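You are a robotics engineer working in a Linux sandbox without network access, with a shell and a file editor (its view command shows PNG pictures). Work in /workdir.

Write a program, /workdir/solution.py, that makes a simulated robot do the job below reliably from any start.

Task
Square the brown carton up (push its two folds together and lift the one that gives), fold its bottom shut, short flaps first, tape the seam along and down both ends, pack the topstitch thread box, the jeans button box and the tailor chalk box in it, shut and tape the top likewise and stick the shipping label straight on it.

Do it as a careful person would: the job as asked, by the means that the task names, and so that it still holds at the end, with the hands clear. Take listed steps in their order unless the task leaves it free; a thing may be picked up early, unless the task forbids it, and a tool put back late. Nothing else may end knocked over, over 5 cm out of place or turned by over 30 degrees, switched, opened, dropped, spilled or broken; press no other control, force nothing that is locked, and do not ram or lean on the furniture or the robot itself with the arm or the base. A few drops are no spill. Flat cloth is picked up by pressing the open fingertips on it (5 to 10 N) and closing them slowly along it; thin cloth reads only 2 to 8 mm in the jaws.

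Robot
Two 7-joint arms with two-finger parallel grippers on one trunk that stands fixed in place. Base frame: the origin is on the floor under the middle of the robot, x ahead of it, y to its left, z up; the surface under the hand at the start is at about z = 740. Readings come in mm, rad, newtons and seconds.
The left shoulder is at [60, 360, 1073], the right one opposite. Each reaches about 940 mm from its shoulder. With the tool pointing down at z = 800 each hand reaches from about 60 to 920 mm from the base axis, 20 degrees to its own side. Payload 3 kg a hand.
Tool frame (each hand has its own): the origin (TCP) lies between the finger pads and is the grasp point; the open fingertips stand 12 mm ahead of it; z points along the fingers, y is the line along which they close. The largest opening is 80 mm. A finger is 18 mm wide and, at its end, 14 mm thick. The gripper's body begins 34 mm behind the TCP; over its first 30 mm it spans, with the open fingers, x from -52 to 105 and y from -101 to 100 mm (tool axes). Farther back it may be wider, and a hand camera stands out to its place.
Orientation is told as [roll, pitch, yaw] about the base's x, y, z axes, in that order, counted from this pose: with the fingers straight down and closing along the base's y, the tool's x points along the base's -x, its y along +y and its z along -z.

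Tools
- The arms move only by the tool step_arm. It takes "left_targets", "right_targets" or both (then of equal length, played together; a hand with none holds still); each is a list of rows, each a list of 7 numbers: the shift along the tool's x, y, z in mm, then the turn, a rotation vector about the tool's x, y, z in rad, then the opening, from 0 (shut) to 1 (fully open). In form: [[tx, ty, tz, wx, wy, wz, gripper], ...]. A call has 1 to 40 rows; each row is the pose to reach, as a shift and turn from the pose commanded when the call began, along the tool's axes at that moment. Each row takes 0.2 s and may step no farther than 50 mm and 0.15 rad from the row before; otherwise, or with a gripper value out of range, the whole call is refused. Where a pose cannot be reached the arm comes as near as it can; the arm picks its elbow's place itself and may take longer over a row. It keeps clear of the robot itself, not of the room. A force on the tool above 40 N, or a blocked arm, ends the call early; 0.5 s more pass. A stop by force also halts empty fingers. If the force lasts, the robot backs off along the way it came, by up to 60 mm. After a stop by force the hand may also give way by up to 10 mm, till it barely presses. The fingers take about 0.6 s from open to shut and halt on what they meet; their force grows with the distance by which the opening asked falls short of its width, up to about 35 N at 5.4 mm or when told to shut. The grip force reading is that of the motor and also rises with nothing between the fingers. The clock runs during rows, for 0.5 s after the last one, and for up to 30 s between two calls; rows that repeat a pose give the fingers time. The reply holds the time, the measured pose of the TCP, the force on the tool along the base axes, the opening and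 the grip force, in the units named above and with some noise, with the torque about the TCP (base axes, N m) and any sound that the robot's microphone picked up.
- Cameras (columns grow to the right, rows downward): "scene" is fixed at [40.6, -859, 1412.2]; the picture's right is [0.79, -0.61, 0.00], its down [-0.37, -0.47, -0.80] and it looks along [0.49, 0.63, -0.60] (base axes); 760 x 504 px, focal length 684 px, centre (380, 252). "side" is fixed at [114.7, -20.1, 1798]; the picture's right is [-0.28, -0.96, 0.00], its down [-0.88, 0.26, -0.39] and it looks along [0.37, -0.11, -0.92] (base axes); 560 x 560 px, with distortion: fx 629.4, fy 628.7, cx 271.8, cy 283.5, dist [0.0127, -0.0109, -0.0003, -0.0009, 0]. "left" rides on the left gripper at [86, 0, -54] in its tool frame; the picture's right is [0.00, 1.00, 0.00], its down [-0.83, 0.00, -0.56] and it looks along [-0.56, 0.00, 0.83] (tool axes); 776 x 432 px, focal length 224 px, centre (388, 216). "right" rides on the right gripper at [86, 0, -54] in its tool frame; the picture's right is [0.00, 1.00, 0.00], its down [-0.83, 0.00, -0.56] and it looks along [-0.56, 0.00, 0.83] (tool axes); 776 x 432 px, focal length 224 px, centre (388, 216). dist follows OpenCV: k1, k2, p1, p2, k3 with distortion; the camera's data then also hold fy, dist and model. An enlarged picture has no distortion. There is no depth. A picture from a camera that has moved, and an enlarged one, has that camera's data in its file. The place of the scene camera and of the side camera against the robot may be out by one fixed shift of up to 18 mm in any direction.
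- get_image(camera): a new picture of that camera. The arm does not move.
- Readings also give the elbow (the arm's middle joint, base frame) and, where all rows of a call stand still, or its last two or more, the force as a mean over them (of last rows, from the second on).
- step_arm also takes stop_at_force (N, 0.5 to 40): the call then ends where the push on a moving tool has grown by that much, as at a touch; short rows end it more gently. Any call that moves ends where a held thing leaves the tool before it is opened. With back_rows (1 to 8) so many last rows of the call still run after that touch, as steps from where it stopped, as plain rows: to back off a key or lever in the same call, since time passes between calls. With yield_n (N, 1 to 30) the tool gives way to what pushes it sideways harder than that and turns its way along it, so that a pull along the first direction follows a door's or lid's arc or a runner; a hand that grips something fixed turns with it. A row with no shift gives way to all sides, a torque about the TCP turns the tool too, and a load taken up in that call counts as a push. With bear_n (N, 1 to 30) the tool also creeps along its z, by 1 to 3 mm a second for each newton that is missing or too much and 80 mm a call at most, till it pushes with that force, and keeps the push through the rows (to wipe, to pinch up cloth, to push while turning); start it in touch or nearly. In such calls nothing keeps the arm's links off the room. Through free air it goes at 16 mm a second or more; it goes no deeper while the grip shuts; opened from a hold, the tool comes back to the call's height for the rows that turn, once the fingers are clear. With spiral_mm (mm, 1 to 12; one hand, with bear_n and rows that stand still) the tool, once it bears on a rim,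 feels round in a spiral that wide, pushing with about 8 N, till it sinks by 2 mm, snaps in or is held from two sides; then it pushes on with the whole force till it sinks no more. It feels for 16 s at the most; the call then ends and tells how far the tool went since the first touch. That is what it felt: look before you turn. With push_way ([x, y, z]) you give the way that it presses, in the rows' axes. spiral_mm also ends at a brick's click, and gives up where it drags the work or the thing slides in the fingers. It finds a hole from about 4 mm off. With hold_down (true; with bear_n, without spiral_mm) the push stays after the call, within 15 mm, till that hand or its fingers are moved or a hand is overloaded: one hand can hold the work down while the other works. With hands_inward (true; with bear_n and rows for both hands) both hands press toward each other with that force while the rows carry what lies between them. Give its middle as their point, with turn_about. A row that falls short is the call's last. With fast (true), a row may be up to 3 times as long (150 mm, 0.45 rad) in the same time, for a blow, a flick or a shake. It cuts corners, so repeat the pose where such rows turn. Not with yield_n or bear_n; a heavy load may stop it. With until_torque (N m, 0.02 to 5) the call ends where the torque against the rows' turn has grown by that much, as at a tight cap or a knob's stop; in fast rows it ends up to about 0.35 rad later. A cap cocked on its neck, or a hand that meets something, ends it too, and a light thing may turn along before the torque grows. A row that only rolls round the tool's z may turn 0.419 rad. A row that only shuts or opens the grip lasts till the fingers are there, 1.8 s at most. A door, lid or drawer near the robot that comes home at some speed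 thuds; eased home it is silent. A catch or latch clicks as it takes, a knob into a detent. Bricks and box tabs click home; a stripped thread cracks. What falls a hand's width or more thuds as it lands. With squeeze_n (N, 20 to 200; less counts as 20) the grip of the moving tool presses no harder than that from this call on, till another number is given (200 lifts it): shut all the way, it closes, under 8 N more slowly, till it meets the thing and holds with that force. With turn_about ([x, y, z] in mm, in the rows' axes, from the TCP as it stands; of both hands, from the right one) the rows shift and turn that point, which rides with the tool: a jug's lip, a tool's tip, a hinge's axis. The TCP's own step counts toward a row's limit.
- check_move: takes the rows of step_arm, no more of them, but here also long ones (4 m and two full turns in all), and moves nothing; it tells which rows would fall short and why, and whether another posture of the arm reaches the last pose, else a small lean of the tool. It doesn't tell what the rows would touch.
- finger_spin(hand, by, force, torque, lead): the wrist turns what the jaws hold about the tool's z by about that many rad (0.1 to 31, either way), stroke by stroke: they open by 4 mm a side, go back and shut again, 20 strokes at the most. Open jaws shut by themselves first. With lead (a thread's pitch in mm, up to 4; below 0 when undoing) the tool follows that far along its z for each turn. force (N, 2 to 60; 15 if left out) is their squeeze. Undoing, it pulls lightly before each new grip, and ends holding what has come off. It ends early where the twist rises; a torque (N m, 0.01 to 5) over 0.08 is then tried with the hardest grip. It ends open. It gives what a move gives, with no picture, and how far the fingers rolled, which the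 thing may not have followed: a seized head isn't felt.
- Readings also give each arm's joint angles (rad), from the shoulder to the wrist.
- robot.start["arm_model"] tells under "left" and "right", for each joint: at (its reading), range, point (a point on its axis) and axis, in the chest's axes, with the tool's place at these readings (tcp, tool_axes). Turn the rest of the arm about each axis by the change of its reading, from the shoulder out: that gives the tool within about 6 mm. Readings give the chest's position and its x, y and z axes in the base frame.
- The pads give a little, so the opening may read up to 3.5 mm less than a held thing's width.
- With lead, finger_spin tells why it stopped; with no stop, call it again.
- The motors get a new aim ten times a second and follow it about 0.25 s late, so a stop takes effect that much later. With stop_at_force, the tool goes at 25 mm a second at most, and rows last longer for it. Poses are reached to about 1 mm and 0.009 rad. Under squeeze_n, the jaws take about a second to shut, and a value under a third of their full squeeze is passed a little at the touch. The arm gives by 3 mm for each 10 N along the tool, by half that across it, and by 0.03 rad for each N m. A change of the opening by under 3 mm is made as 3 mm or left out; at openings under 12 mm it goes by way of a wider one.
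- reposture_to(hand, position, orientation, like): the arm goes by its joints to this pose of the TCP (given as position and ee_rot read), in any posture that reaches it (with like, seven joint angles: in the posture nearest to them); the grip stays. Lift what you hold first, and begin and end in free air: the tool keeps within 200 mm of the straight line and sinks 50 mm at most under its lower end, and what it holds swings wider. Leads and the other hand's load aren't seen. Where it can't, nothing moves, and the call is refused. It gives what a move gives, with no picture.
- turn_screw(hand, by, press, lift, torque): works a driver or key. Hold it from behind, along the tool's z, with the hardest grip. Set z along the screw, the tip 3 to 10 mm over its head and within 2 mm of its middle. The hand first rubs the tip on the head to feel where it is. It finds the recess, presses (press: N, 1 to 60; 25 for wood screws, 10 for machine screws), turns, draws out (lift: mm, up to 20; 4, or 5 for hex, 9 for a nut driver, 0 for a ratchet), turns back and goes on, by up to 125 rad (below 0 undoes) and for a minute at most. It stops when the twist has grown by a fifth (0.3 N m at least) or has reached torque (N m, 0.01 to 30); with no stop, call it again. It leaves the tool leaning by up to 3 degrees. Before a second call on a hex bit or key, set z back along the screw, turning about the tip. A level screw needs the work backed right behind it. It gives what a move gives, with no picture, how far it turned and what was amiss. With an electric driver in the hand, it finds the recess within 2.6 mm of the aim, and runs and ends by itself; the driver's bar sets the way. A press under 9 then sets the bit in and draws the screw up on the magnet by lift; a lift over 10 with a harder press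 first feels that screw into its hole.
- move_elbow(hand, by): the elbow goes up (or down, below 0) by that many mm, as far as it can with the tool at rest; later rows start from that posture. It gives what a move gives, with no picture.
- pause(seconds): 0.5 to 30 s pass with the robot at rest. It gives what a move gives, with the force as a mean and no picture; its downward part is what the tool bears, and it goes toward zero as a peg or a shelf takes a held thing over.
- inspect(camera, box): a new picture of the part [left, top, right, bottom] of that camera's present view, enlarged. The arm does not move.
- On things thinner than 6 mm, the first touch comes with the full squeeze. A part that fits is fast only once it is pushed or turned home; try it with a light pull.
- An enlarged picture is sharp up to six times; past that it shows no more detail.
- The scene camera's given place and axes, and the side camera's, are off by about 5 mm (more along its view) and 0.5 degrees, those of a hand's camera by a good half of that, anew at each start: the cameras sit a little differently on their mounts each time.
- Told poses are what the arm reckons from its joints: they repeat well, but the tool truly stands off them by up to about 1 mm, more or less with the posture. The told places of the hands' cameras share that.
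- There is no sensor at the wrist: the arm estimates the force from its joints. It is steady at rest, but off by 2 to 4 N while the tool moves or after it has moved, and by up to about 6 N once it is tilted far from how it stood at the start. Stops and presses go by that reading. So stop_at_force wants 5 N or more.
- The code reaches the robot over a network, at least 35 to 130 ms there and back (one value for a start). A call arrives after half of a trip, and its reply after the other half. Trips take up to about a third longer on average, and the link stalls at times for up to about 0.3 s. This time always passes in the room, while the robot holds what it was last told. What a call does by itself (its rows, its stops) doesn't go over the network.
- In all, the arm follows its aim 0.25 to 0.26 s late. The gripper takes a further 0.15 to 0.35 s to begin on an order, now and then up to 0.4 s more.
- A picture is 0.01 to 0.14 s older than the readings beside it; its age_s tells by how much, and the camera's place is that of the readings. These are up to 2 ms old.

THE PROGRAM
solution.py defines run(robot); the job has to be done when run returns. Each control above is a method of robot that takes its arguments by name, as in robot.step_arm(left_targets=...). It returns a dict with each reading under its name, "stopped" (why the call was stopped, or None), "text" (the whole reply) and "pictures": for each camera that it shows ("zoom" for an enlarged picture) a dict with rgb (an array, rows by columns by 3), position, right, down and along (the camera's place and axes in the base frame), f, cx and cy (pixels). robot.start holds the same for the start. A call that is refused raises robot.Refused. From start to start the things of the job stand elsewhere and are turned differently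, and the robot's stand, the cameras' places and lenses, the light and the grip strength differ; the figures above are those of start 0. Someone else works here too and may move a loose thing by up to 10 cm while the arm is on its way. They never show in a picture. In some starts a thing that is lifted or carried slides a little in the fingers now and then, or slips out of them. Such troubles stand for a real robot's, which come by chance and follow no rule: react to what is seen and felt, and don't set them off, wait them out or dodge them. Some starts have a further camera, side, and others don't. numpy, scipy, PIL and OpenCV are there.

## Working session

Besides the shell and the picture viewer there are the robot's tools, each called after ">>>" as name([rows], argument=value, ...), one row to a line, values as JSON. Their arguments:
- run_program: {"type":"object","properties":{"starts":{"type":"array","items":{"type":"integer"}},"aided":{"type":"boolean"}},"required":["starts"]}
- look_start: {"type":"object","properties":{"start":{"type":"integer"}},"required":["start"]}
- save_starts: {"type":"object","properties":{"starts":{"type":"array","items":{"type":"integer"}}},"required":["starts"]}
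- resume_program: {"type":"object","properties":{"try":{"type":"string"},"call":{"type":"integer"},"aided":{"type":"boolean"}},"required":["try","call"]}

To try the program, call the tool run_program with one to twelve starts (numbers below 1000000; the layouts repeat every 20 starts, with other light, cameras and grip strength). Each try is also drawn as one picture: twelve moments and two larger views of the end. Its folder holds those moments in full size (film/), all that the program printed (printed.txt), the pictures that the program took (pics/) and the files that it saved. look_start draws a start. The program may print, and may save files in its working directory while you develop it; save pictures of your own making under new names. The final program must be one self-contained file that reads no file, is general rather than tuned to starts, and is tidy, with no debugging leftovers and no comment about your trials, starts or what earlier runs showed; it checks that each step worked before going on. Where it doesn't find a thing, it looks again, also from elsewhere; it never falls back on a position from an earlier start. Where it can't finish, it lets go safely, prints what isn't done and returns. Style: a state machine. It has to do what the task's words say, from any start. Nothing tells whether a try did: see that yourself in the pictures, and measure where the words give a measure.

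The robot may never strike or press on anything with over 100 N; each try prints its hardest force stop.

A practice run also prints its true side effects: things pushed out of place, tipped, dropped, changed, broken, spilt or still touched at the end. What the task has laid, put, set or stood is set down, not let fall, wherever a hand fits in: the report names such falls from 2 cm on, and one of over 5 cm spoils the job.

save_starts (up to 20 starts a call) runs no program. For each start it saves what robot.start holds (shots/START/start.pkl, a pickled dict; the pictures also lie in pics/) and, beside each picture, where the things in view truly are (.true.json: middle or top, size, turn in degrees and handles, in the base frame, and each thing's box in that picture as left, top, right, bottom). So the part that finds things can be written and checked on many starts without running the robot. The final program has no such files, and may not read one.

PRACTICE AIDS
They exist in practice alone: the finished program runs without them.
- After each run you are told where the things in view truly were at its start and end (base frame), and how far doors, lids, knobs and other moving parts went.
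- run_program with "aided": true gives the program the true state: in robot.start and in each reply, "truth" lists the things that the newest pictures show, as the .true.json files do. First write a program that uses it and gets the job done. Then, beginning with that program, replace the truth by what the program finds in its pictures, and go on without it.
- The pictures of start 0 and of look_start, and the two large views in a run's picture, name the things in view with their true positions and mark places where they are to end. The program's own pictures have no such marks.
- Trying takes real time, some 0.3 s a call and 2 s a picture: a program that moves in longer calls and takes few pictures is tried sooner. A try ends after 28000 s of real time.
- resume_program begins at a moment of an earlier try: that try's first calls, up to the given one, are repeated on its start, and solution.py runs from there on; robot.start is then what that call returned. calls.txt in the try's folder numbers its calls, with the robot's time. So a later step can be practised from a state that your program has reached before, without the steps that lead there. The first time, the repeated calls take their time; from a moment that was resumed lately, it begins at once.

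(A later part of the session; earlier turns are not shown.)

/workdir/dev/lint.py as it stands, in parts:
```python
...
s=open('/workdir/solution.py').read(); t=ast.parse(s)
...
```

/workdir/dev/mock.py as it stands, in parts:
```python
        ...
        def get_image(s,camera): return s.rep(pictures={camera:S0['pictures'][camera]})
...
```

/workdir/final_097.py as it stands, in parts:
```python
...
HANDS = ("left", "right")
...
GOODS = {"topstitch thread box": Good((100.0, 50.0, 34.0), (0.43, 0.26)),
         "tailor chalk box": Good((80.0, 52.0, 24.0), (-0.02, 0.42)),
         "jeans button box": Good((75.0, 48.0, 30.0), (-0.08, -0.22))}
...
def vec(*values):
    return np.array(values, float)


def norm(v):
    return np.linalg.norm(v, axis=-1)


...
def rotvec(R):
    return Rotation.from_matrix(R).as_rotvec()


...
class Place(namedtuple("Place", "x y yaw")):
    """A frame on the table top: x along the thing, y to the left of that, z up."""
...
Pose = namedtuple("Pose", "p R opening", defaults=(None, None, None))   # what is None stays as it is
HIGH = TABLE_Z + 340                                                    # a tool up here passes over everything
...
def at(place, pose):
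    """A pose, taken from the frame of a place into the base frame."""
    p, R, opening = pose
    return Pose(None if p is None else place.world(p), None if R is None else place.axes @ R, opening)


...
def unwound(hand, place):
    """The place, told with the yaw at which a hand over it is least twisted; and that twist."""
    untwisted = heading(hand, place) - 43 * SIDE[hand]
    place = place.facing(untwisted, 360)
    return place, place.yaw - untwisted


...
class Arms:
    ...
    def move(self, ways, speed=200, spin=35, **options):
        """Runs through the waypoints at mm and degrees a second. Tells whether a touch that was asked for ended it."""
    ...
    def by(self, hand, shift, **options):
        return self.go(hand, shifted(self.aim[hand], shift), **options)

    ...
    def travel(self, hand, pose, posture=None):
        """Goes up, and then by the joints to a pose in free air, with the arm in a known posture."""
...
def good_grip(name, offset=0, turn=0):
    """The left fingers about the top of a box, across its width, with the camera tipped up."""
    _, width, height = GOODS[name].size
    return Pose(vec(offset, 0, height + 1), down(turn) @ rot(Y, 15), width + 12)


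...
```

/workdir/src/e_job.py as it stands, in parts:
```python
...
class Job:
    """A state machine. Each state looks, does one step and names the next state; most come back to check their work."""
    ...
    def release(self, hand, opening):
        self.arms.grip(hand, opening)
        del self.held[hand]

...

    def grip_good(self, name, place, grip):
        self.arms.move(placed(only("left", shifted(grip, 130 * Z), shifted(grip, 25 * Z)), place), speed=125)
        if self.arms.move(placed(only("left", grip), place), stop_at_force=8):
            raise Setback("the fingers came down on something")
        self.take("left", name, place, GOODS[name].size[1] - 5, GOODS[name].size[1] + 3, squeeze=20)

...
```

```bash
cd /workdir; show(){ awk '{printf "%s:%s:%s ", $1, $2, substr($4,1,4)}' runs/$1/calls.txt | tr ' ' '\n' | sed -n "$2p" | tr '\n' ' '; echo; echo; }; show 097_start120 1,260; ls runs/097_start120/pics | grep -v json | tr '\n' ' '; sed -n 640,702p src/e_job.py
```

```text
1:1.4:step 2:3.8:repo 3:5.2:step 4:7.2:repo 5:7.3:get_ 6:9.6:repo 7:9.7:insp 8:18.5:repo 9:18.5:insp 10:24.0:get_ 11:25.3:repo 12:29.4:repo 13:29.4:insp 14:39.9:repo 15:42.2:repo 16:42.3:insp 17:52.8:repo 18:52.9:insp 19:55.2:step 20:57.8:step 21:59.1:step 22:60.3:paus 23:61.6:step 24:64.0:step 25:64.9:step 26:66.5:step 27:67.9:step 28:69.0:paus 29:71.5:step 30:73.8:repo 31:75.2:step 32:77.7:repo 33:77.8:insp 34:77.9:insp 35:85.2:step 36:87.5:step 37:90.8:step 38:92.0:paus 39:93.2:step 40:94.3:paus 41:96.1:step 42:97.3:step 43:98.4:paus 44:100.2:step 45:102.2:step 46:103.5:step 47:105.4:repo 48:106.5:step 49:108.1:repo 50:108.2:insp 51:108.2:insp 52:115.6:step 53:118.0:step 54:120.2:step 55:121.5:step 56:123.1:step 57:124.5:step 58:126.1:repo 59:127.7:step 60:128.8:step 61:130.5:repo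 62:130.5:insp 63:130.6:insp 64:137.2:step 65:138.7:step 66:139.5:step 67:142.3:step 68:148.6:step 69:156.0:step 70:158.2:step 71:160.1:step 72:165.3:step 73:167.6:step 74:172.1:paus 75:176.1:step 76:177.7:step 77:179.3:step 78:180.2:step 79:181.7:repo 80:182.9:step 81:183.8:step 82:187.2:repo 83:187.3:insp 84:187.3:insp 85:196.5:repo 86:200.9:step 87:202.4:step 88:203.8:step 89:205.0:paus 90:211.6:step 91:213.2:step 92:214.5:step 93:215.7:paus 94:217.0:step 95:218.2:step 96:220.5:repo 97:222.5:repo 98:222.6:insp 99:222.7:insp 100:229.8:step 101:235.2:step 102:239.8:paus 103:244.2:step 104:245.3:step 105:247.2:repo 106:248.3:step 107:249.8:repo 108:249.9:insp 109:250.0:insp 110:255.7:repo 111:256.9:step 112:258.6:repo 113:260.6:step 114:261.9:step 115:262.9:step 116:264.0:paus 117:265.0:step 118:270.4:step 119:272.0:step 120:273.4:step 121:274.5:paus 122:276.1:step 123:277.2:step 124:279.4:repo 125:281.5:repo 126:281.5:insp 127:281.6:insp 128:288.9:step 129:293.9:step 130:298.4:paus 131:301.6:step 132:302.5:step 133:304.1:repo 134:305.1:step 135:307.0:repo 136:307.1:insp 137:307.2:insp 138:313.9:repo 139:314.0:insp 140:318.2:step 141:320.3:step 142:320.4:insp 143:322.8:step 144:325.3:step 145:326.7:step 146:327.9:paus 147:329.2:step 148:335.1:step 149:336.5:repo 150:338.1:step 151:342.0:step 152:343.2:paus 153:345.0:step 154:346.1:paus 155:347.1:step 156:348.2:paus 157:351.0:step 158:354.4:step 159:355.7:step 160:360.1:step 161:368.7:step 162:369.7:step 163:372.3:step 164:374.3:step 165:382.8:step 166:385.0:step 167:386.1:paus 168:388.5:step 169:393.7:step 170:396.6:step 171:402.0:step 172:403.0:step 173:404.6:step 174:405.9:step 175:407.1:paus 176:409.4:step 177:410.4:step 178:411.6:step 179:413.4:repo 180:414.6:step 181:416.6:repo 182:416.7:insp 183:416.7:insp 184:419.7:repo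 185:421.0:repo 186:421.1:insp 187:423.7:repo 188:423.8:insp 189:426.3:repo 190:428.3:repo 191:428.4:insp 192:428.4:insp 193:433.6:repo 194:436.1:repo 195:438.1:step 196:439.7:step 197:445.5:step 198:447.6:step 199:449.0:step 200:450.6:step 201:456.2:step 202:458.4:step 203:460.2:step 204:462.1:step 205:465.1:repo 206:466.0:step 207:469.8:repo 208:469.8:insp 209:469.9:insp 210:476.3:step 211:478.4:step 212:482.8:step 213:487.4:paus 214:490.9:step 215:492.3:step 216:494.2:repo 217:495.6:step 218:497.1:repo 219:497.1:insp 220:497.2:insp 221:504.2:repo 222:505.5:step 223:508.2:repo 224:510.3:step 225:512.5:step 226:513.4:step 227:514.6:paus 228:515.3:step 229:520.7:step 230:522.1:step 231:523.2:paus 232:525.0:step 233:526.4:step 234:529.0:repo 235:531.7:repo 236:531.8:insp 237:531.8:insp 238:538.3:repo 239:541.2:repo 240:541.2:insp 241:543.2:step 242:544.8:step 243:546.6:step 244:547.7:paus 245:550.2:step 246:554.8:step 247:558.0:step 248:560.2:step 249:561.9:step 250:563.1:paus 251:566.0:step 252:567.1:paus 253:567.2:get_ 254:568.7:step 255:572.1:repo 256:574.1:repo 257:574.1:insp 258:574.2:insp 259:580.9:repo 260:584.4:repo 

000_left.png 000_right.png 000_scene.png 000_side.png 006_right.png 008_zoom.png 011_zoom.png 012_right.png 017_zoom.png 021_zoom.png 024_zoom.png 043_zoom.png 044_zoom.png 065_zoom.png 066_zoom.png 080_zoom.png 081_zoom.png 107_zoom.png 108_zoom.png 124_zoom.png 125_zoom.png 136_zoom.png 137_zoom.png 156_zoom.png 157_zoom.png 168_zoom.png 169_zoom.png 171_zoom.png 175_zoom.png 219_zoom.png 220_zoom.png 223_zoom.png 225_zoom.png 229_zoom.png 230_zoom.png 247_zoom.png 248_zoom.png 259_zoom.png 260_zoom.png 278_zoom.png 279_zoom.png 282_zoom.png 296_left.png 300_zoom.png 301_zoom.png 304_zoom.png 318_left.png 322_zoom.png 323_zoom.png 327_zoom.png 340_left.png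 344_zoom.png 345_zoom.png 355_zoom.png 356_zoom.png 372_zoom.png 373_zoom.png 383_zoom.png 384_zoom.png 386_zoom.png 391_zoom.png 441_zoom.png 442_zoom.png 445_zoom.png 449_zoom.png 452_zoom.png 455_zoom.png 497_zoom.png 498_zoom.png 501_zoom.png 504_zoom.png 508_zoom.png 509_zoom.png 512_zoom.png 524_left.png 535_zoom.png 536_zoom.png 552_zoom.png 553_zoom.png 557_zoom.png 571_zoom.png 
    def short_flaps(self):
        """Both are bent far past flat, so that they spring back to flat and no farther."""
        if min(self.remembered(self.see_carton).short) > 86:
            return "long_flaps"
        carton = self.seen_at(self.work_place._replace(yaw=ACROSS), 40, 14)
        if carton:
            start = min(carton.short)
            ways = [short_flap_way(self.stance, start, 100, 30), short_flap_way(self.stance, start, 0, 12)]
            self.arms.move(placed(ways, carton.place))
            ways = [short_flap_way(self.stance, angle) for angle in span(start, 167, 11)]
            self.arms.move(placed(ways, carton.place), speed=40)
            self.note("short", self.arms.force("left"), self.arms.force("right"), self.flaps())
            self.arms.pause(CREASE_TIME)
            ways = [short_flap_way(self.stance, angle) for angle in span(167, 75, 13)]
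            self.arms.move(placed(ways + [short_flap_way(self.stance, 75, 120, 40)], carton.place), speed=70)
        return "short_flaps"

    def long_flaps(self):
        if min(self.remembered(self.see_carton).long) > 35:
            return "tape"
        carton = self.seen_at(self.work_place, 15, 5)
        if carton:
            start = min(carton.long) - 3
            ways = [long_flap_way(self.stance, start, 110, 40),
                    long_flap_way(self.stance, start, 0, 12 - 0.4 * min(0, start))]
            self.arms.move(placed(ways, carton.place))
            ways = [long_flap_way(self.stance, angle) for angle in span(start, 97, 11)]
            self.arms.move(placed(ways, carton.place), speed=35)
            self.note("long", self.arms.force("left"), self.arms.force("right"), self.flaps())
            self.arms.pause(CREASE_TIME)
            ways = [long_flap_way(self.stance, angle) for angle in span(97, 20, 20)]
            self.arms.move(placed(ways + [long_flap_way(self.stance, 20, 80, 40)], carton.place), speed=75)
        return "long_flaps"

    def tape(self):
        carton = self.remembered(self.see_carton)
        if min(carton.long) <= 35:
            return "long_flaps"
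        if "gun" in self.astray:
            self.stand_aside("left")
            self.view_from(*STATIONS[1])
            self.see_leaflet()
            self.move_gun(self.gun_park)
        elif self.seen_at(self.work_place, 30, 9):
            if self.strips and min(carton.long) > 84:
                whole = self.done[SEALING[self.stance]] = self.tape_is_whole(carton.place)
                if whole or self.strips >= 3:
                    return "turn_over" if self.stance == BOTTOM_UP else "label"
                print("tape: it holds the flaps, but does not seem to run all the way")
            self.see_gun()
            self.arms.move(placed(only("left", *(flap_press(self.stance, h) for h in (110, 50))), carton.place))
            self.arms.move(placed(only("left", flap_press(self.stance, 6)), carton.place), speed=30)
            self.take_gun()
            self.run_tape(carton.place)
            self.put_gun(self.gun_park)
        return "tape"

    def run_tape(self, place):
        arms, stance = self.arms, self.stance

        def gun(*stops, shift=0):
            return placed(only("right", *(shifted(gun_way(stance, stop)["right"], shift) for stop in stops)), place)
```

View /workdir/runs/097_start120/film.png

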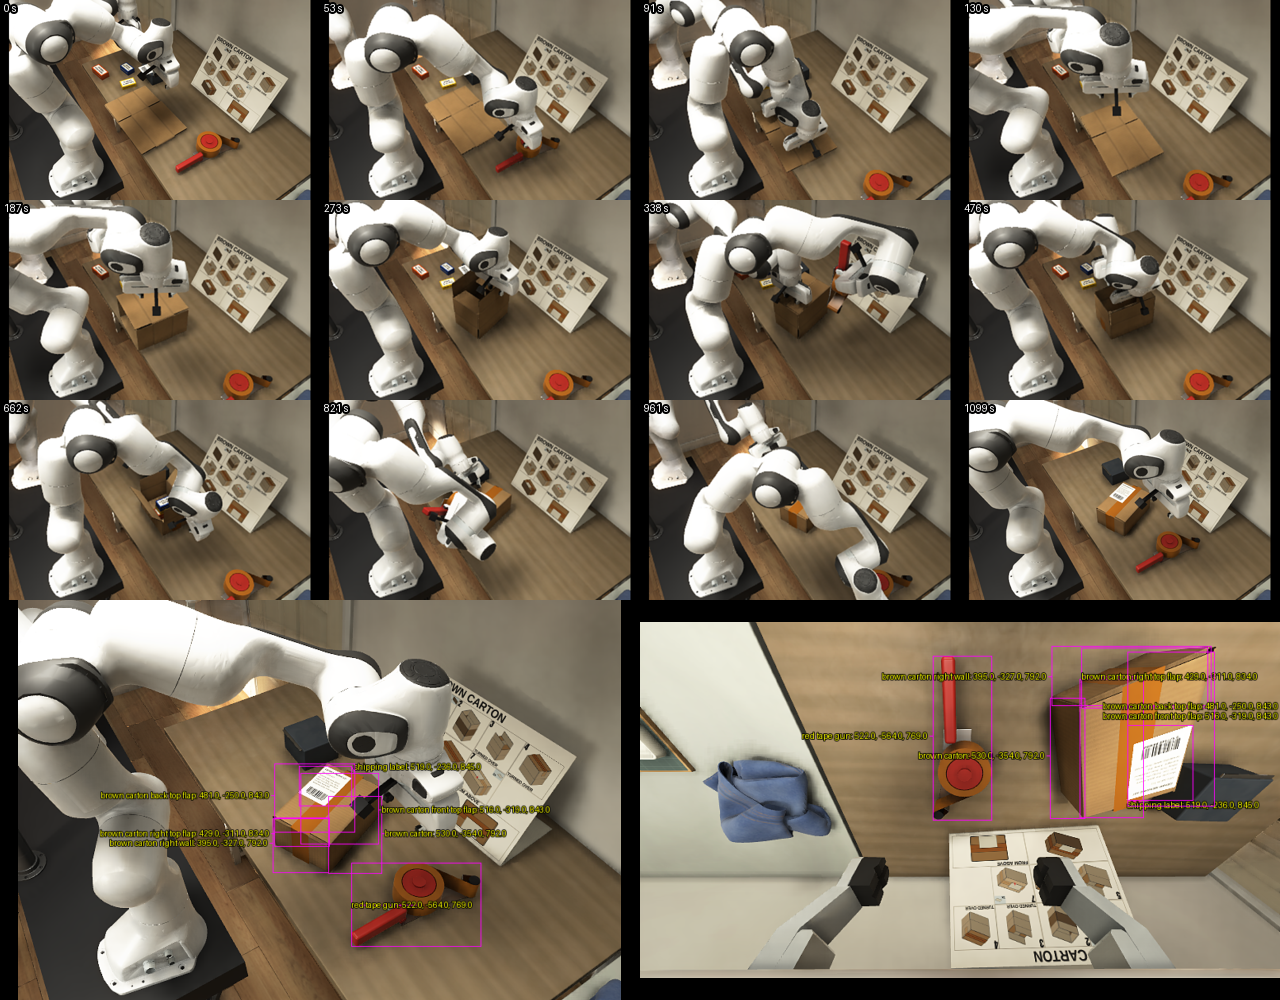

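```bash
cd /workdir; show(){ awk '{printf "%s:%s:%s ", $1, $2, substr($4,1,4)}' runs/$1/calls.txt | tr ' ' '\n' | sed -n "$2p" | tr '\n' ' '; echo; echo; }; show 097_start120 330,420; show 097_start119 455,500; show 097_start116 195,330
cat > solution.py <<'E'
from PIL import Image
def run(robot):
    print(robot.start["text"])
    for c in ("scene","left","right"):
        robot.get_image(camera=c)
E
```

```text
330:735.8:step 331:737.3:step 332:738.9:repo 333:740.2:step 334:742.2:repo 335:742.2:insp 336:742.3:insp 337:748.2:repo 338:748.3:insp 339:753.1:step 340:755.8:step 341:757.4:step 342:758.7:repo 343:758.7:insp 344:761.0:step 345:763.5:step 346:764.9:step 347:766.0:paus 348:767.2:step 349:773.0:step 350:774.2:repo 351:775.8:step 352:779.8:step 353:781.0:paus 354:782.7:step 355:783.9:paus 356:784.8:step 357:786.0:paus 358:788.8:step 359:792.1:step 360:793.5:step 361:798.0:step 362:806.6:step 363:807.5:step 364:810.1:step 365:812.1:step 366:820.6:step 367:822.8:step 368:824.0:paus 369:824.9:step 370:826.1:paus 371:827.0:step 372:828.2:paus 373:829.2:step 374:830.3:paus 375:831.5:step 376:832.7:paus 377:833.8:step 378:835.0:step 379:836.1:paus 380:837.9:step 381:844.5:step 382:846.0:step 383:847.3:step 384:848.5:paus 385:850.8:step 386:852.4:step 387:853.6:step 388:855.2:repo 389:856.4:step 390:858.5:repo 391:858.6:insp 392:858.6:insp 393:861.2:repo 394:862.5:repo 395:862.6:insp 396:863.5:step 397:866.4:repo 398:866.5:insp 399:867.5:step 400:870.3:repo 401:870.3:insp 402:875.4:step 403:877.5:step 404:877.6:insp 405:879.8:step 406:882.4:step 407:883.8:step 408:884.9:paus 409:886.1:step 410:891.8:step 411:893.1:repo 412:894.6:step 413:898.6:step 414:899.7:paus 415:901.5:step 416:902.6:paus 417:903.6:step 418:904.8:paus 419:907.5:step 420:910.9:step 

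455:993.8:insp 456:994.8:step 457:997.6:repo 458:997.6:insp 459:998.8:step 460:1001.3:repo 461:1004.0:repo 462:1004.0:insp 463:1004.1:insp 464:1007.5:repo 465:1010.4:repo 466:1010.5:insp 467:1012.2:step 468:1015.0:step 469:1017.8:repo 470:1019.8:step 471:1021.3:step 472:1023.3:step 473:1024.4:paus 474:1026.2:step 475:1027.4:paus 476:1029.2:step 477:1031.1:step 478:1033.1:repo 479:1034.5:step 480:1037.8:repo 481:1037.8:insp 482:1037.9:insp 483:1041.1:repo 484:1043.6:repo 485:1043.7:insp 486:1045.4:step 487:1046.8:step 488:1049.6:repo 489:1051.7:step 490:1053.3:step 491:1055.6:step 492:1056.5:step 493:1057.7:paus 494:1060.6:step 495:1063.4:step 496:1063.5:get_ 497:1068.6:step 498:1074.4:step 499:1077.1:step 500:1078.2:paus 

195:473.6:step 196:475.0:step 197:477.0:repo 198:478.4:step 199:480.0:repo 200:480.1:insp 201:480.3:insp 202:486.9:repo 203:488.3:step 204:490.3:repo 205:492.3:step 206:493.7:step 207:494.7:step 208:495.9:paus 209:496.8:step 210:503.4:step 211:505.0:step 212:506.2:paus 213:508.0:step 214:509.4:step 215:512.1:repo 216:514.9:repo 217:515.0:insp 218:515.2:insp 219:522.1:repo 220:525.9:repo 221:526.0:insp 222:528.3:step 223:529.9:step 224:531.9:step 225:533.1:paus 226:535.0:step 227:536.2:paus 228:537.6:step 229:538.8:paus 230:540.6:step 231:542.1:step 232:544.2:repo 233:545.8:step 234:549.0:repo 235:549.1:insp 236:549.3:insp 237:555.8:repo 238:559.3:repo 239:559.5:get_ 240:561.0:step 241:563.9:repo 242:564.0:insp 243:571.1:step 244:572.3:paus 245:573.7:step 246:574.9:paus 247:576.8:step 248:578.7:step 249:580.8:repo 250:582.2:step 251:587.7:repo 252:587.8:insp 253:587.9:insp 254:595.4:repo 255:596.7:step 256:599.3:repo 257:601.4:step 258:603.0:step 259:604.0:step 260:605.2:paus 261:606.0:step 262:607.9:step 263:609.3:step 264:610.5:paus 265:612.3:step 266:613.8:step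 267:616.4:repo 268:619.1:repo 269:619.2:insp 270:619.4:insp 271:626.2:repo 272:630.5:repo 273:630.6:get_ 274:632.2:step 275:637.1:repo 276:637.2:insp 277:643.9:step 278:645.2:paus 279:646.6:step 280:647.8:paus 281:649.6:step 282:650.8:step 283:652.9:repo 284:654.1:step 285:655.3:step 286:659.7:repo 287:659.9:insp 288:660.0:insp 289:667.5:repo 290:669.0:step 291:671.6:repo 292:673.6:step 293:675.3:step 294:676.3:step 295:677.5:paus 296:678.3:step 297:680.1:step 298:681.6:step 299:682.9:paus 300:684.7:step 301:686.1:step 302:688.7:repo 303:691.5:repo 304:691.6:insp 305:691.7:insp 306:698.3:repo 307:702.5:repo 308:702.6:get_ 309:704.3:step 310:707.1:repo 311:707.2:insp 312:714.1:step 313:715.3:paus 314:716.7:step 315:717.9:paus 316:719.8:step 317:721.0:step 318:723.0:repo 319:724.3:step 320:729.8:repo 321:729.9:insp 322:730.1:insp 323:736.1:repo 324:737.5:step 325:740.2:repo 326:742.2:step 327:743.6:step 328:744.6:step 329:745.9:paus 330:746.7:step 
```

>>> resume_program(try="097_start120", call=37)

```text
start 120: the program ran to its end; ended at 91 s after 3 calls; force stops 1, the hardest at 40 N; side effects: kit carton back is still touched; picture: runs/099_start120/film.png
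truly, at the start (base frame, mm): brown carton middle [402.0, -168.0, 742.0], turned -87.0 degrees; topstitch thread box middle [355.0, 170.0, 757.0], turned 100.0 degrees; brown carton inside top [358.0, -170.0, 818.0], turned -87.0 degrees; jeans button box middle [499.0, 115.0, 755.0], turned -80.0 degrees; tailor chalk box middle [446.0, 3.0, 752.0], turned 171.0 degrees; shipping label middle [582.0, -14.0, 815.0], turned -92.0 degrees; brown carton back top flap middle [498.0, -313.0, 751.0], turned to 0.0 degrees (shut 90.0, open 0.0); brown carton back wall middle [409.0, -317.0, 751.0], turned to 178.0 degrees (shut 90.0, open 0.0); label feeder middle [608.0, -15.0, 777.0], turned -92.0 degrees; brown carton right top flap middle [496.0, -348.0, 744.0], turned to -0.0 degrees (shut 90.0, open 0.0); brown carton right wall middle [411.0, -353.0, 744.0], turned to 2.0 degrees (shut 90.0, open 0.0); brown carton front top flap middle [491.0, -163.0, 742.0], turned to 0.0 degrees (shut 90.0, open 0.0); brown carton left top flap middle [485.0, -128.0, 748.0], turned to 0.0 degrees (shut 90.0, open 0.0); brown carton back bottom flap middle [321.0, -322.0, 751.0], turned to 0.0 degrees (shut 90.0, open 0.0); brown carton left wall middle [401.0, -133.0, 748.0], turned to 2.0 degrees (shut 90.0, open 0.0); brown carton right bottom flap middle [326.0, -357.0, 744.0], turned to -0.0 degrees (shut 90.0, open 0.0)
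truly, at the end (base frame, mm): brown carton middle [407.0, -264.0, 745.0], turned -93.0 degrees; topstitch thread box middle [355.0, 170.0, 757.0], turned 100.0 degrees; brown carton inside top [362.0, -264.0, 822.0], turned -93.0 degrees; jeans button box middle [499.0, 115.0, 755.0], turned -80.0 degrees; tailor chalk box middle [446.0, 3.0, 752.0], turned 171.0 degrees; shipping label middle [582.0, -14.0, 815.0], turned -92.0 degrees; brown carton left wall middle [409.0, -229.0, 753.0], turned to 2.0 degrees (shut 90.0, open 0.0); brown carton right wall middle [396.0, -449.0, 742.0], turned to 2.0 degrees (shut 90.0, open 0.0); brown carton back wall middle [398.0, -414.0, 750.0], turned to 178.0 degrees (shut 90.0, open 0.0); brown carton right top flap middle [481.0, -454.0, 742.0], turned to 0.0 degrees (shut 90.0, open 0.0); brown carton left bottom flap middle [324.0, -224.0, 753.0], turned to 0.0 degrees (shut 90.0, open 0.0); brown carton back top flap middle [487.0, -419.0, 750.0], turned to 0.0 degrees (shut 90.0, open 0.0); brown carton left top flap middle [494.0, -234.0, 753.0], turned to 0.0 degrees (shut 90.0, open 0.0); brown carton front bottom flap middle [318.0, -259.0, 745.0], turned to 0.0 degrees (shut 90.0, open 0.0); brown carton right bottom flap middle [311.0, -444.0, 742.0], turned to 0.0 degrees (shut 90.0, open 0.0); brown carton front top flap middle [496.0, -270.0, 745.0], turned to -0.0 degrees (shut 90.0, open 0.0)
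truly, parts that move: brown carton back top flap turns from 90 (shut) to 0 (open) degrees: 0 at the start, 0 to 0 on the way, 0 at the end; brown carton back wall turns from 90 (shut) to 0 (open) degrees: 178 at the start, 178 to 178 on the way, 178 at the end; brown carton right top flap turns from 90 (shut) to 0 (open) degrees: -0 at the start, -0 to -0 on the way, 0 at the end; brown carton right wall turns from 90 (shut) to 0 (open) degrees: 2 at the start, 2 to 2 on the way, 2 at the end; brown carton front top flap turns from 90 (shut) to 0 (open) degrees: 0 at the start, 0 to 0 on the way, -0 at the end; brown carton left top flap turns from 90 (shut) to 0 (open) degrees: 0 at the start, 0 to 0 on the way, 0 at the end; brown carton back bottom flap turns from 90 (shut) to 0 (open) degrees: 0 at the start, 0 to 0 on the way, 0 at the end; brown carton left wall turns from 90 (shut) to 0 (open) degrees: 2 at the start, 2 to 2 on the way, 2 at the end
clock: 90.8
left_position: [405.9, -248.9, 768.3]
left_ee_rot: [0.0, -0.176, -1.611]
left_ft_force: [-0.1, -0.7, 0.9]
left_ft_torque: [0.31, -0.05, -0.09]
left_grip_width: 40.0
left_gripper_force: 0.0
left_joint angles: [1.012, 0.84, 0.038, 1.674, 0.147, 0.483, -0.7]
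left_elbow: [211.3, 112.1, 1223.1]
right_position: [399.8, -437.7, 763.6]
right_ee_rot: [0.002, -0.173, 1.541]
right_ft_force: [2.2, -1.7, 2.5]
right_ft_torque: [-0.02, 0.12, -0.27]
right_grip_width: 40.0
right_gripper_force: 0.0
right_joint angles: [-0.154, 0.29, 0.019, 2.737, 0.895, 0.213, -2.562]
right_elbow: [228.1, -384.0, 1351.9]
left joints allow a turn about the tool's z of: [3.491, -3.142]
right joints allow a turn about the tool's z of: [4.887, -2.618]
chest position: [0.2, -0.3, 1072.8]
chest axes: [[1.0, -0.0001, -0.0001], [0.0001, 1.0, 0.0003], [0.0001, -0.0003, 1.0]]
stops so far: 1, the hardest at 40 N
stopped in row 14 (right hand): the force on the tool passed its limit at 40 N (the readings are from after the stop); the commanded pose is now the measured one
```

>>> resume_program(try="097_start116", call=243)

```text
start 116: the program ran to its end; ended at 571 s after 3 calls; force stops 0; side effects: none; picture: runs/100_start116/film.png
truly, at the start (base frame, mm): brown carton middle [471.0, -160.0, 742.0], turned -63.0 degrees; topstitch thread box middle [575.0, 241.0, 757.0], turned 43.0 degrees; brown carton inside top [431.0, -181.0, 818.0], turned -63.0 degrees; jeans button box middle [406.0, 77.0, 755.0], turned -1.0 degrees; tailor chalk box middle [422.0, 252.0, 752.0], turned 95.0 degrees; shipping label middle [711.0, 111.0, 815.0], turned -84.0 degrees; brown carton back bottom flap middle [459.0, -334.0, 751.0], turned to 0.0 degrees (shut 90.0, open 0.0); brown carton back wall middle [538.0, -294.0, 751.0], turned to 178.0 degrees (shut 90.0, open 0.0); label feeder middle [736.0, 114.0, 777.0], turned -84.0 degrees; brown carton front bottom flap middle [391.0, -200.0, 742.0], turned to 0.0 degrees (shut 90.0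, open 0.0); brown carton left bottom flap middle [379.0, -167.0, 748.0], turned to 0.0 degrees (shut 90.0, open 0.0); brown carton left wall middle [455.0, -129.0, 748.0], turned to 2.0 degrees (shut 90.0, open 0.0); brown carton back top flap middle [617.0, -254.0, 751.0], turned to 0.0 degrees (shut 90.0, open 0.0); brown carton front top flap middle [550.0, -120.0, 742.0], turned to 0.0 degrees (shut 90.0, open 0.0); brown carton left top flap middle [531.0, -91.0, 748.0], turned to 0.0 degrees (shut 90.0, open 0.0); red tape gun middle [603.0, -482.0, 769.0], turned 21.0 degrees
truly, at the end (base frame, mm): brown carton middle [582.0, -281.0, 792.0], turned -92.0 degrees; topstitch thread box middle [579.0, 236.0, 757.0], turned 45.0 degrees; brown carton inside top [505.0, -278.0, 748.0], turned -92.0 degrees; jeans button box middle [406.0, 77.0, 755.0], turned -1.0 degrees; tailor chalk box middle [422.0, 252.0, 752.0], turned 95.0 degrees; shipping label middle [711.0, 111.0, 815.0], turned -84.0 degrees; label feeder middle [736.0, 114.0, 777.0], turned -84.0 degrees; brown carton right top flap middle [501.0, -393.0, 877.0], turned to -0.0 degrees (shut 90.0, open 0.0); brown carton back top flap middle [403.0, -281.0, 871.0], turned to -41.9 degrees (shut 90.0, open 0.0); brown carton right wall middle [501.0, -393.0, 792.0], turned to 87.5 degrees (shut 90.0, open 0.0); red tape gun middle [514.0, -676.0, 769.0], turned 5.0 degrees; brown carton front top flap middle [607.0, -282.0, 872.0], turned to -40.6 degrees (shut 90.0, open 0.0); brown carton left top flap middle [509.0, -170.0, 877.0], turned to 0.3 degrees (shut 90.0, open 0.0); brown carton back wall middle [428.0, -282.0, 792.0], turned to 92.5 degrees (shut 90.0, open 0.0); brown carton right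 bottom flap middle [501.0, -355.0, 747.0], turned to 91.7 degrees (shut 90.0, open 0.0); brown carton left wall middle [509.0, -169.0, 792.0], turned to 87.5 degrees (shut 90.0, open 0.0)
truly, parts that move: brown carton back bottom flap turns from 90 (shut) to 0 (open) degrees: 0 at the start, -2.1 to 90.4 on the way, 90.3 at the end; brown carton back wall turns from 90 (shut) to 0 (open) degrees: 178 at the start, 45.1 to 178 on the way, 92.5 at the end; brown carton front bottom flap turns from 90 (shut) to 0 (open) degrees: 0 at the start, 0 to 90.5 on the way, 90.3 at the end; brown carton left bottom flap turns from 90 (shut) to 0 (open) degrees: 0 at the start, 0 to 162.9 on the way, 93 at the end; brown carton left wall turns from 90 (shut) to 0 (open) degrees: 2 at the start, 2 to 134.9 on the way, 87.5 at the end; brown carton back top flap turns from 90 (shut) to 0 (open) degrees: 0 at the start, -75.1 to 5.8 on the way, -41.9 at the end; brown carton front top flap turns from 90 (shut) to 0 (open) degrees: 0 at the start, -73 to 5.8 on the way, -40.6 at the end; brown carton left top flap turns from 90 (shut) to 0 (open) degrees: 0 at the start, 0 to 0.3 on the way, 0.3 at the end
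clock: 571.1
left_position: [576.5, 234.6, 941.9]
left_ee_rot: [0.002, 0.26, 1.644]
left_ft_force: [-1.8, 0.4, 0.3]
left_ft_torque: [0.0, -0.09, 0.15]
left_grip_width: 62.1
left_gripper_force: 0.1
left_joint angles: [1.936, -1.716, -1.405, 2.203, -1.463, 1.564, -3.644]
left_elbow: [248.0, 624.9, 1041.1]
left hand out of reach, approached as far as the arm can: row 20 (row 20: joint 2, 7 at its end (1 is at the shoulder); short by 6.0 mm and 0.14 rad)
right_position: [421.8, -550.0, 1120.3]
right_ee_rot: [0.002, 0.04, 0.002]
right_ft_force: [-0.7, 0.8, -1.1]
right_ft_torque: [-0.12, -0.16, 0.06]
right_grip_width: 80.0
right_gripper_force: 0.1
right_joint angles: [-0.469, -0.438, -0.005, 2.384, -0.021, 1.232, -0.469]
right_elbow: [6.9, -334.0, 1393.9]
left joints allow a turn about the tool's z of: [0.0, -5.76]
chest position: [-0.1, 0.0, 1073.0]
chest axes: [[1.0, 0.0, 0.0001], [0.0, 1.0, 0.0], [-0.0001, 0.0, 1.0]]
```

```bash
cd /workdir; cp solution.py dev/diag.py; cp final_097.py solution.py; grep -n -A8 "def good_grip" src/d_paths.py; grep -n -A30 "^class Place" src/a_geom.py; grep -n -A6 "def flat_press" src/d_paths.py; grep -n -B1 -A12 "^LABEL_POSTURE\|^def label_hold" src/d_paths.py
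```

```text
196:def good_grip(name, offset=0, turn=0):
197-    """The left fingers about the top of a box, across its width, with the camera tipped up."""
198-    _, width, height = GOODS[name].size
199-    return Pose(vec(offset, 0, height + 1), down(turn) @ rot(Y, 15), width + 12)
200-
201-
202-def label_hold(pitch):
203-    """Tool axes with the fingers pointing forward and down, one over the other."""
204-    return frame(vec(cos(pitch), 0, -sin(pitch)), Z) @ rot(Y, 15)
106:class Place(namedtuple("Place", "x y yaw")):
107-    """A frame on the table top: x along the thing, y to the left of that, z up."""
108-
109-    @property
110-    def axes(self):
111-        c, s = cos(self.yaw), sin(self.yaw)
112-        return np.array([[c, -s, 0], [s, c, 0], [0, 0, 1]])
113-
114-    def world(self, points):
115-        return np.asarray(points, float) @ self.axes.T + (self.x, self.y, TABLE_Z)
116-
117-    def local(self, points):
118-        return (np.asarray(points, float) - (self.x, self.y, TABLE_Z)) @ self.axes
119-
120-    def moved(self, along=0, across=0, turn=0):
121-        return Place(*self.world((along, across, 0))[:2], self.yaw + turn)
122-
123-    def facing(self, yaw, period=180):
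124-        """The same place of a symmetric thing, told with the yaw nearest to this one."""
125-        return Place(self.x, self.y, wrap(self.yaw, period, yaw))
126-
127-    def toward(self, other, part):
128-        return Place(*(np.add(self, part * np.subtract(other, self))))
129-
130-    def distance(self, other):
131-        return np.hypot(self.x - other.x, self.y - other.y)
132-
133-    def near(self, other, distance, angle):
134-        return self.distance(other) < distance and abs(wrap(self.yaw - other.yaw)) < angle
15:def flat_press(across):
16-    """Both hands on the flat carton, to each side of its middle on a line at this yaw."""
17-    return {hand: Pose(vec(75, 0, 24) + 95 * SIDE[hand] * (rot(Z, across) @ X),
18-                       down(across + 90 + 90 * SIDE[hand]) @ rot(Y, -10), 40) for hand in HANDS}
19-
20-
21-def fold_stop(angle):
201-
202:def label_hold(pitch):
203-    """Tool axes with the fingers pointing forward and down, one over the other."""
204-    return frame(vec(cos(pitch), 0, -sin(pitch)), Z) @ rot(Y, 15)
205-
206-
207:LABEL_POSTURE = (0.03, 0.54, 0.72, 2.31, -1.76, 1.1, 0.69)
208-LABEL_MIDDLE = vec(25, 34, UPRIGHT.top)
209-LABEL_LAYING = [Pose(LABEL_MIDDLE + (x, 0, h), label_hold(46))
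210-                for x, h in ((-1, 140), (-1, 93), (-19, 72), (-34, 48), (-39, 30))]
211-LABEL_RETREAT = [Pose(LABEL_MIDDLE + (x, 0, h), label_hold(46)) for x, h in ((-54, 34), (-74, 45))]
212-
213-
214-# ---------------------------------------------------------------- room on the table
215-
216-Block = namedtuple("Block", "place length width height slope", defaults=(0,))
217-
218-
219-def blocks_of(name, place):
```

```bash
cd /workdir; ls runs/097_start116/pics | grep -v json | tr '\n' ' '; python3 - <<'E'
import json,glob,numpy as np
for f in sorted(glob.glob('/workdir/runs/097_start116/pics/*.json')):
    n=int(f.split('/')[-1][:3])
    if 270<n<480:
        d=json.load(open(f)); a=np.array(d['along']); r=np.array(d['right'])
        print(f.split('/')[-1], np.rint(d['position']), 'right-yaw %.0f'%np.degrees(np.arctan2(r[1],r[0])), np.round(a,2))
E
```

```text
000_left.png 000_right.png 000_scene.png 000_side.png 006_right.png 008_zoom.png 011_zoom.png 012_right.png 017_zoom.png 021_zoom.png 024_zoom.png 043_zoom.png 044_zoom.png 059_zoom.png 060_zoom.png 086_zoom.png 087_zoom.png 104_zoom.png 105_zoom.png 116_zoom.png 117_zoom.png 136_zoom.png 137_zoom.png 148_zoom.png 149_zoom.png 151_zoom.png 155_zoom.png 198_zoom.png 199_zoom.png 202_zoom.png 204_zoom.png 207_zoom.png 208_zoom.png 226_zoom.png 227_zoom.png 238_zoom.png 239_zoom.png 256_zoom.png 257_zoom.png 261_zoom.png 275_zoom.png 276_zoom.png 280_left.png 283_zoom.png 294_zoom.png 295_zoom.png 312_zoom.png 313_zoom.png 316_left.png 319_zoom.png 331_zoom.png 332_zoom.png 349_zoom.png 350_zoom.png 353_left.png 356_zoom.png 367_zoom.png 368_zoom.png 384_zoom.png 385_zoom.png 389_left.png 392_zoom.png 406_left.png 411_zoom.png 412_zoom.png 415_zoom.png 428_left.png 433_zoom.png 434_zoom.png 437_zoom.png 450_left.png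 454_zoom.png 455_zoom.png 465_zoom.png 466_zoom.png 483_zoom.png 484_zoom.png 493_zoom.png 494_zoom.png 496_zoom.png 502_zoom.png 541_zoom.png 542_zoom.png 545_zoom.png 548_zoom.png 553_zoom.png 554_zoom.png 557_zoom.png 568_left.png 579_zoom.png 580_zoom.png 597_zoom.png 598_zoom.png 601_zoom.png 615_zoom.png 275_zoom.json [ 373.  -56. 1203.] right-yaw 30 [ 0.38 -0.66 -0.65]
276_zoom.json [ 374. -508. 1201.] right-yaw 150 [ 0.38  0.65 -0.65]
280_left.json [ 573. -285. 1064.] right-yaw -92 [-0.33  0.01 -0.94]
283_zoom.json [ 623.  286. 1114.] right-yaw -46 [-0.24 -0.23 -0.94]
294_zoom.json [ 374.  -56. 1202.] right-yaw 30 [ 0.38 -0.66 -0.65]
295_zoom.json [ 374. -508. 1202.] right-yaw 150 [ 0.38  0.66 -0.65]
312_zoom.json [ 369.  -54. 1203.] right-yaw 30 [ 0.38 -0.66 -0.65]
313_zoom.json [ 370. -506. 1202.] right-yaw 150 [ 0.38  0.65 -0.66]
316_left.json [ 572. -284. 1064.] right-yaw -92 [-0.33  0.01 -0.94]
319_zoom.json [ 528.  185. 1114.] right-yaw 135 [ 0.23  0.23 -0.94]
331_zoom.json [ 372.  -55. 1202.] right-yaw 30 [ 0.38 -0.66 -0.65]
332_zoom.json [ 373. -507. 1201.] right-yaw 150 [ 0.38  0.65 -0.66]
349_zoom.json [ 369.  -53. 1202.] right-yaw 30 [ 0.38 -0.66 -0.65]
350_zoom.json [ 369. -506. 1202.] right-yaw 150 [ 0.38  0.65 -0.66]
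353_left.json [ 573. -282. 1064.] right-yaw -92 [-0.33  0.01 -0.94]
356_zoom.json [ 626.  283. 1114.] right-yaw -45 [-0.24 -0.23 -0.94]
367_zoom.json [ 373.  -54. 1202.] right-yaw 30 [ 0.38 -0.66 -0.65]
368_zoom.json [ 374. -505. 1202.] right-yaw 150 [ 0.38  0.65 -0.66]
384_zoom.json [ 370.  -53. 1203.] right-yaw 30 [ 0.38 -0.66 -0.65]
385_zoom.json [ 370. -506. 1202.] right-yaw 150 [ 0.38  0.65 -0.65]
389_left.json [ 573. -283. 1064.] right-yaw -92 [-0.33  0.01 -0.94]
392_zoom.json [ 529.  185. 1114.] right-yaw 135 [ 0.23  0.23 -0.94]
406_left.json [ 572. -283. 1064.] right-yaw -93 [-0.32  0.02 -0.95]
411_zoom.json [ 373.  -54. 1203.] right-yaw 30 [ 0.38 -0.66 -0.65]
412_zoom.json [ 373. -505. 1202.] right-yaw 150 [ 0.38  0.65 -0.65]
415_zoom.json [415. 317. 989.] right-yaw 5 [ 0.03 -0.33 -0.94]
428_left.json [ 574. -282. 1053.] right-yaw -93 [-0.34  0.01 -0.94]
433_zoom.json [ 373.  -53. 1203.] right-yaw 30 [ 0.38 -0.65 -0.65]
434_zoom.json [ 373. -506. 1201.] right-yaw 150 [ 0.38  0.65 -0.65]
437_zoom.json [475.  74. 997.] right-yaw -91 [-0.33  0.01 -0.94]
450_left.json [ 572. -282. 1060.] right-yaw -92 [-0.33  0.01 -0.94]
454_zoom.json [ 373.  -54. 1203.] right-yaw 30 [ 0.38 -0.66 -0.65]
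455_zoom.json [ 374. -505. 1202.] right-yaw 150 [ 0.38  0.66 -0.65]
465_zoom.json [ 373.  -54. 1204.] right-yaw 30 [ 0.38 -0.65 -0.65]
466_zoom.json [ 373. -506. 1202.] right-yaw 150 [ 0.38  0.66 -0.65]
```

```bash
cd /workdir; python3 - <<'E'
p='src/e_job.py'; s=open(p).read()
old='''    def grip_good(self, name, place, grip):
        self.arms.move('''
new='''    def grip_good(self, name, place, grip):
        p, R, opening = at(place, grip)
        if norm(rotvec(self.arms.aim["left"].R.T @ R)) > np.pi / 2:     # the shorter way round may wind the wrist up
            self.arms.travel("left", Pose(vec(*p[:2], HIGH - 40), R, opening))
        self.arms.move('''
assert s.count(old)==1; open(p,'w').write(s.replace(old,new))
E
dev/build; timeout 200 python3 dev/mock.py 7,0,0 2>&1 | tail -3; dev/build final; python3 dev/lint.py; diff final_097.py solution.py; cp solution.py final_101.py
cat >> solution.py <<'E'


def run(robot):
    robot.start["pictures"] = {h: robot.get_image(camera=h)["pictures"][h] for h in HANDS}
    job = Job(robot); name = "topstitch thread box"
    for yaw in (-135, 45, -135):
        place = unwound("left", Place(579, 236, yaw))[0]
        print("hand yaw", np.degrees(job.arms.reply["left_ee_rot"][2]).round(), "-> grip yaw", place.yaw)
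        job.grip_good(name, place, good_grip(name))
        print("  held", job.held["left"].width, job.arms.reply["left_joint angles"])
        job.release("left", GOODS[name].size[1] + 16)
        job.arms.by("left", 150 * Z)
E
```

```text
7 0.0 0 ok [] ['END t=0 calls=466 fails=[]']
2085a2086,2088
>         p, R, opening = at(place, grip)
>         if norm(rotvec(self.arms.aim["left"].R.T @ R)) > np.pi / 2:     # the shorter way round may wind the wrist up
>             self.arms.travel("left", Pose(vec(*p[:2], HIGH - 40), R, opening))
```

>>> resume_program(try="097_start116", call=242)

```text
start 116: the program ran to its end; ended at 616 s after 29 calls; force stops 0; side effects: none; picture: runs/101_start116/film.png
truly, at the start (base frame, mm): brown carton middle [471.0, -160.0, 742.0], turned -63.0 degrees; topstitch thread box middle [575.0, 241.0, 757.0], turned 43.0 degrees; brown carton inside top [431.0, -181.0, 818.0], turned -63.0 degrees; jeans button box middle [406.0, 77.0, 755.0], turned -1.0 degrees; tailor chalk box middle [422.0, 252.0, 752.0], turned 95.0 degrees; shipping label middle [711.0, 111.0, 815.0], turned -84.0 degrees; brown carton back bottom flap middle [459.0, -334.0, 751.0], turned to 0.0 degrees (shut 90.0, open 0.0); brown carton back wall middle [538.0, -294.0, 751.0], turned to 178.0 degrees (shut 90.0, open 0.0); label feeder middle [736.0, 114.0, 777.0], turned -84.0 degrees; brown carton front bottom flap middle [391.0, -200.0, 742.0], turned to 0.0 degrees (shut 90.0, open 0.0); brown carton left bottom flap middle [379.0, -167.0, 748.0], turned to 0.0 degrees (shut 90.0, open 0.0); brown carton left wall middle [455.0, -129.0, 748.0], turned to 2.0 degrees (shut 90.0, open 0.0); brown carton back top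 flap middle [617.0, -254.0, 751.0], turned to 0.0 degrees (shut 90.0, open 0.0); brown carton front top flap middle [550.0, -120.0, 742.0], turned to 0.0 degrees (shut 90.0, open 0.0); brown carton left top flap middle [531.0, -91.0, 748.0], turned to 0.0 degrees (shut 90.0, open 0.0); red tape gun middle [603.0, -482.0, 769.0], turned 21.0 degrees
truly, at the end (base frame, mm): brown carton middle [582.0, -281.0, 792.0], turned -92.0 degrees; topstitch thread box middle [579.0, 235.0, 757.0], turned 45.0 degrees; brown carton inside top [505.0, -278.0, 748.0], turned -92.0 degrees; jeans button box middle [406.0, 77.0, 755.0], turned -1.0 degrees; tailor chalk box middle [422.0, 252.0, 752.0], turned 95.0 degrees; shipping label middle [711.0, 111.0, 815.0], turned -84.0 degrees; label feeder middle [736.0, 114.0, 777.0], turned -84.0 degrees; brown carton right top flap middle [501.0, -393.0, 877.0], turned to -0.0 degrees (shut 90.0, open 0.0); brown carton back top flap middle [403.0, -281.0, 871.0], turned to -41.9 degrees (shut 90.0, open 0.0); brown carton right wall middle [501.0, -393.0, 792.0], turned to 87.5 degrees (shut 90.0, open 0.0); red tape gun middle [514.0, -676.0, 769.0], turned 5.0 degrees; brown carton front top flap middle [607.0, -282.0, 872.0], turned to -40.6 degrees (shut 90.0, open 0.0); brown carton left top flap middle [509.0, -170.0, 877.0], turned to 0.3 degrees (shut 90.0, open 0.0); brown carton back wall middle [428.0, -282.0, 792.0], turned to 92.5 degrees (shut 90.0, open 0.0); brown carton right bottom flap middle [501.0, -355.0, 747.0], turned to 91.7 degrees (shut 90.0, open 0.0); brown carton left wall middle [509.0, -169.0, 792.0], turned to 87.5 degrees (shut 90.0, open 0.0)
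truly, parts that move: brown carton back bottom flap turns from 90 (shut) to 0 (open) degrees: 0 at the start, -2.1 to 90.4 on the way, 90.3 at the end; brown carton back wall turns from 90 (shut) to 0 (open) degrees: 178 at the start, 45.1 to 178 on the way, 92.5 at the end; brown carton front bottom flap turns from 90 (shut) to 0 (open) degrees: 0 at the start, 0 to 90.5 on the way, 90.3 at the end; brown carton left bottom flap turns from 90 (shut) to 0 (open) degrees: 0 at the start, 0 to 162.9 on the way, 93 at the end; brown carton left wall turns from 90 (shut) to 0 (open) degrees: 2 at the start, 2 to 134.9 on the way, 87.5 at the end; brown carton back top flap turns from 90 (shut) to 0 (open) degrees: 0 at the start, -75.1 to 5.8 on the way, -41.9 at the end; brown carton front top flap turns from 90 (shut) to 0 (open) degrees: 0 at the start, -73 to 5.8 on the way, -40.6 at the end; brown carton left top flap turns from 90 (shut) to 0 (open) degrees: 0 at the start, 0 to 0.3 on the way, 0.3 at the end
hand yaw -136.0 -> grip yaw -135.0
  held 48.6 [0.133, 0.513, 0.072, 2.258, -0.853, 0.337, -1.361]
hand yaw -135.0 -> grip yaw 45.0
  held 48.6 [0.063, 0.552, 0.129, 2.136, 0.251, 0.623, 0.744]
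hand yaw 45.0 -> grip yaw -135.0
  held 48.6 [0.223, 0.51, -0.016, 2.269, -0.78, 0.302, -1.405]
```

```bash
cd /workdir; cp final_101.py solution.py
```

```text
(no output)
```

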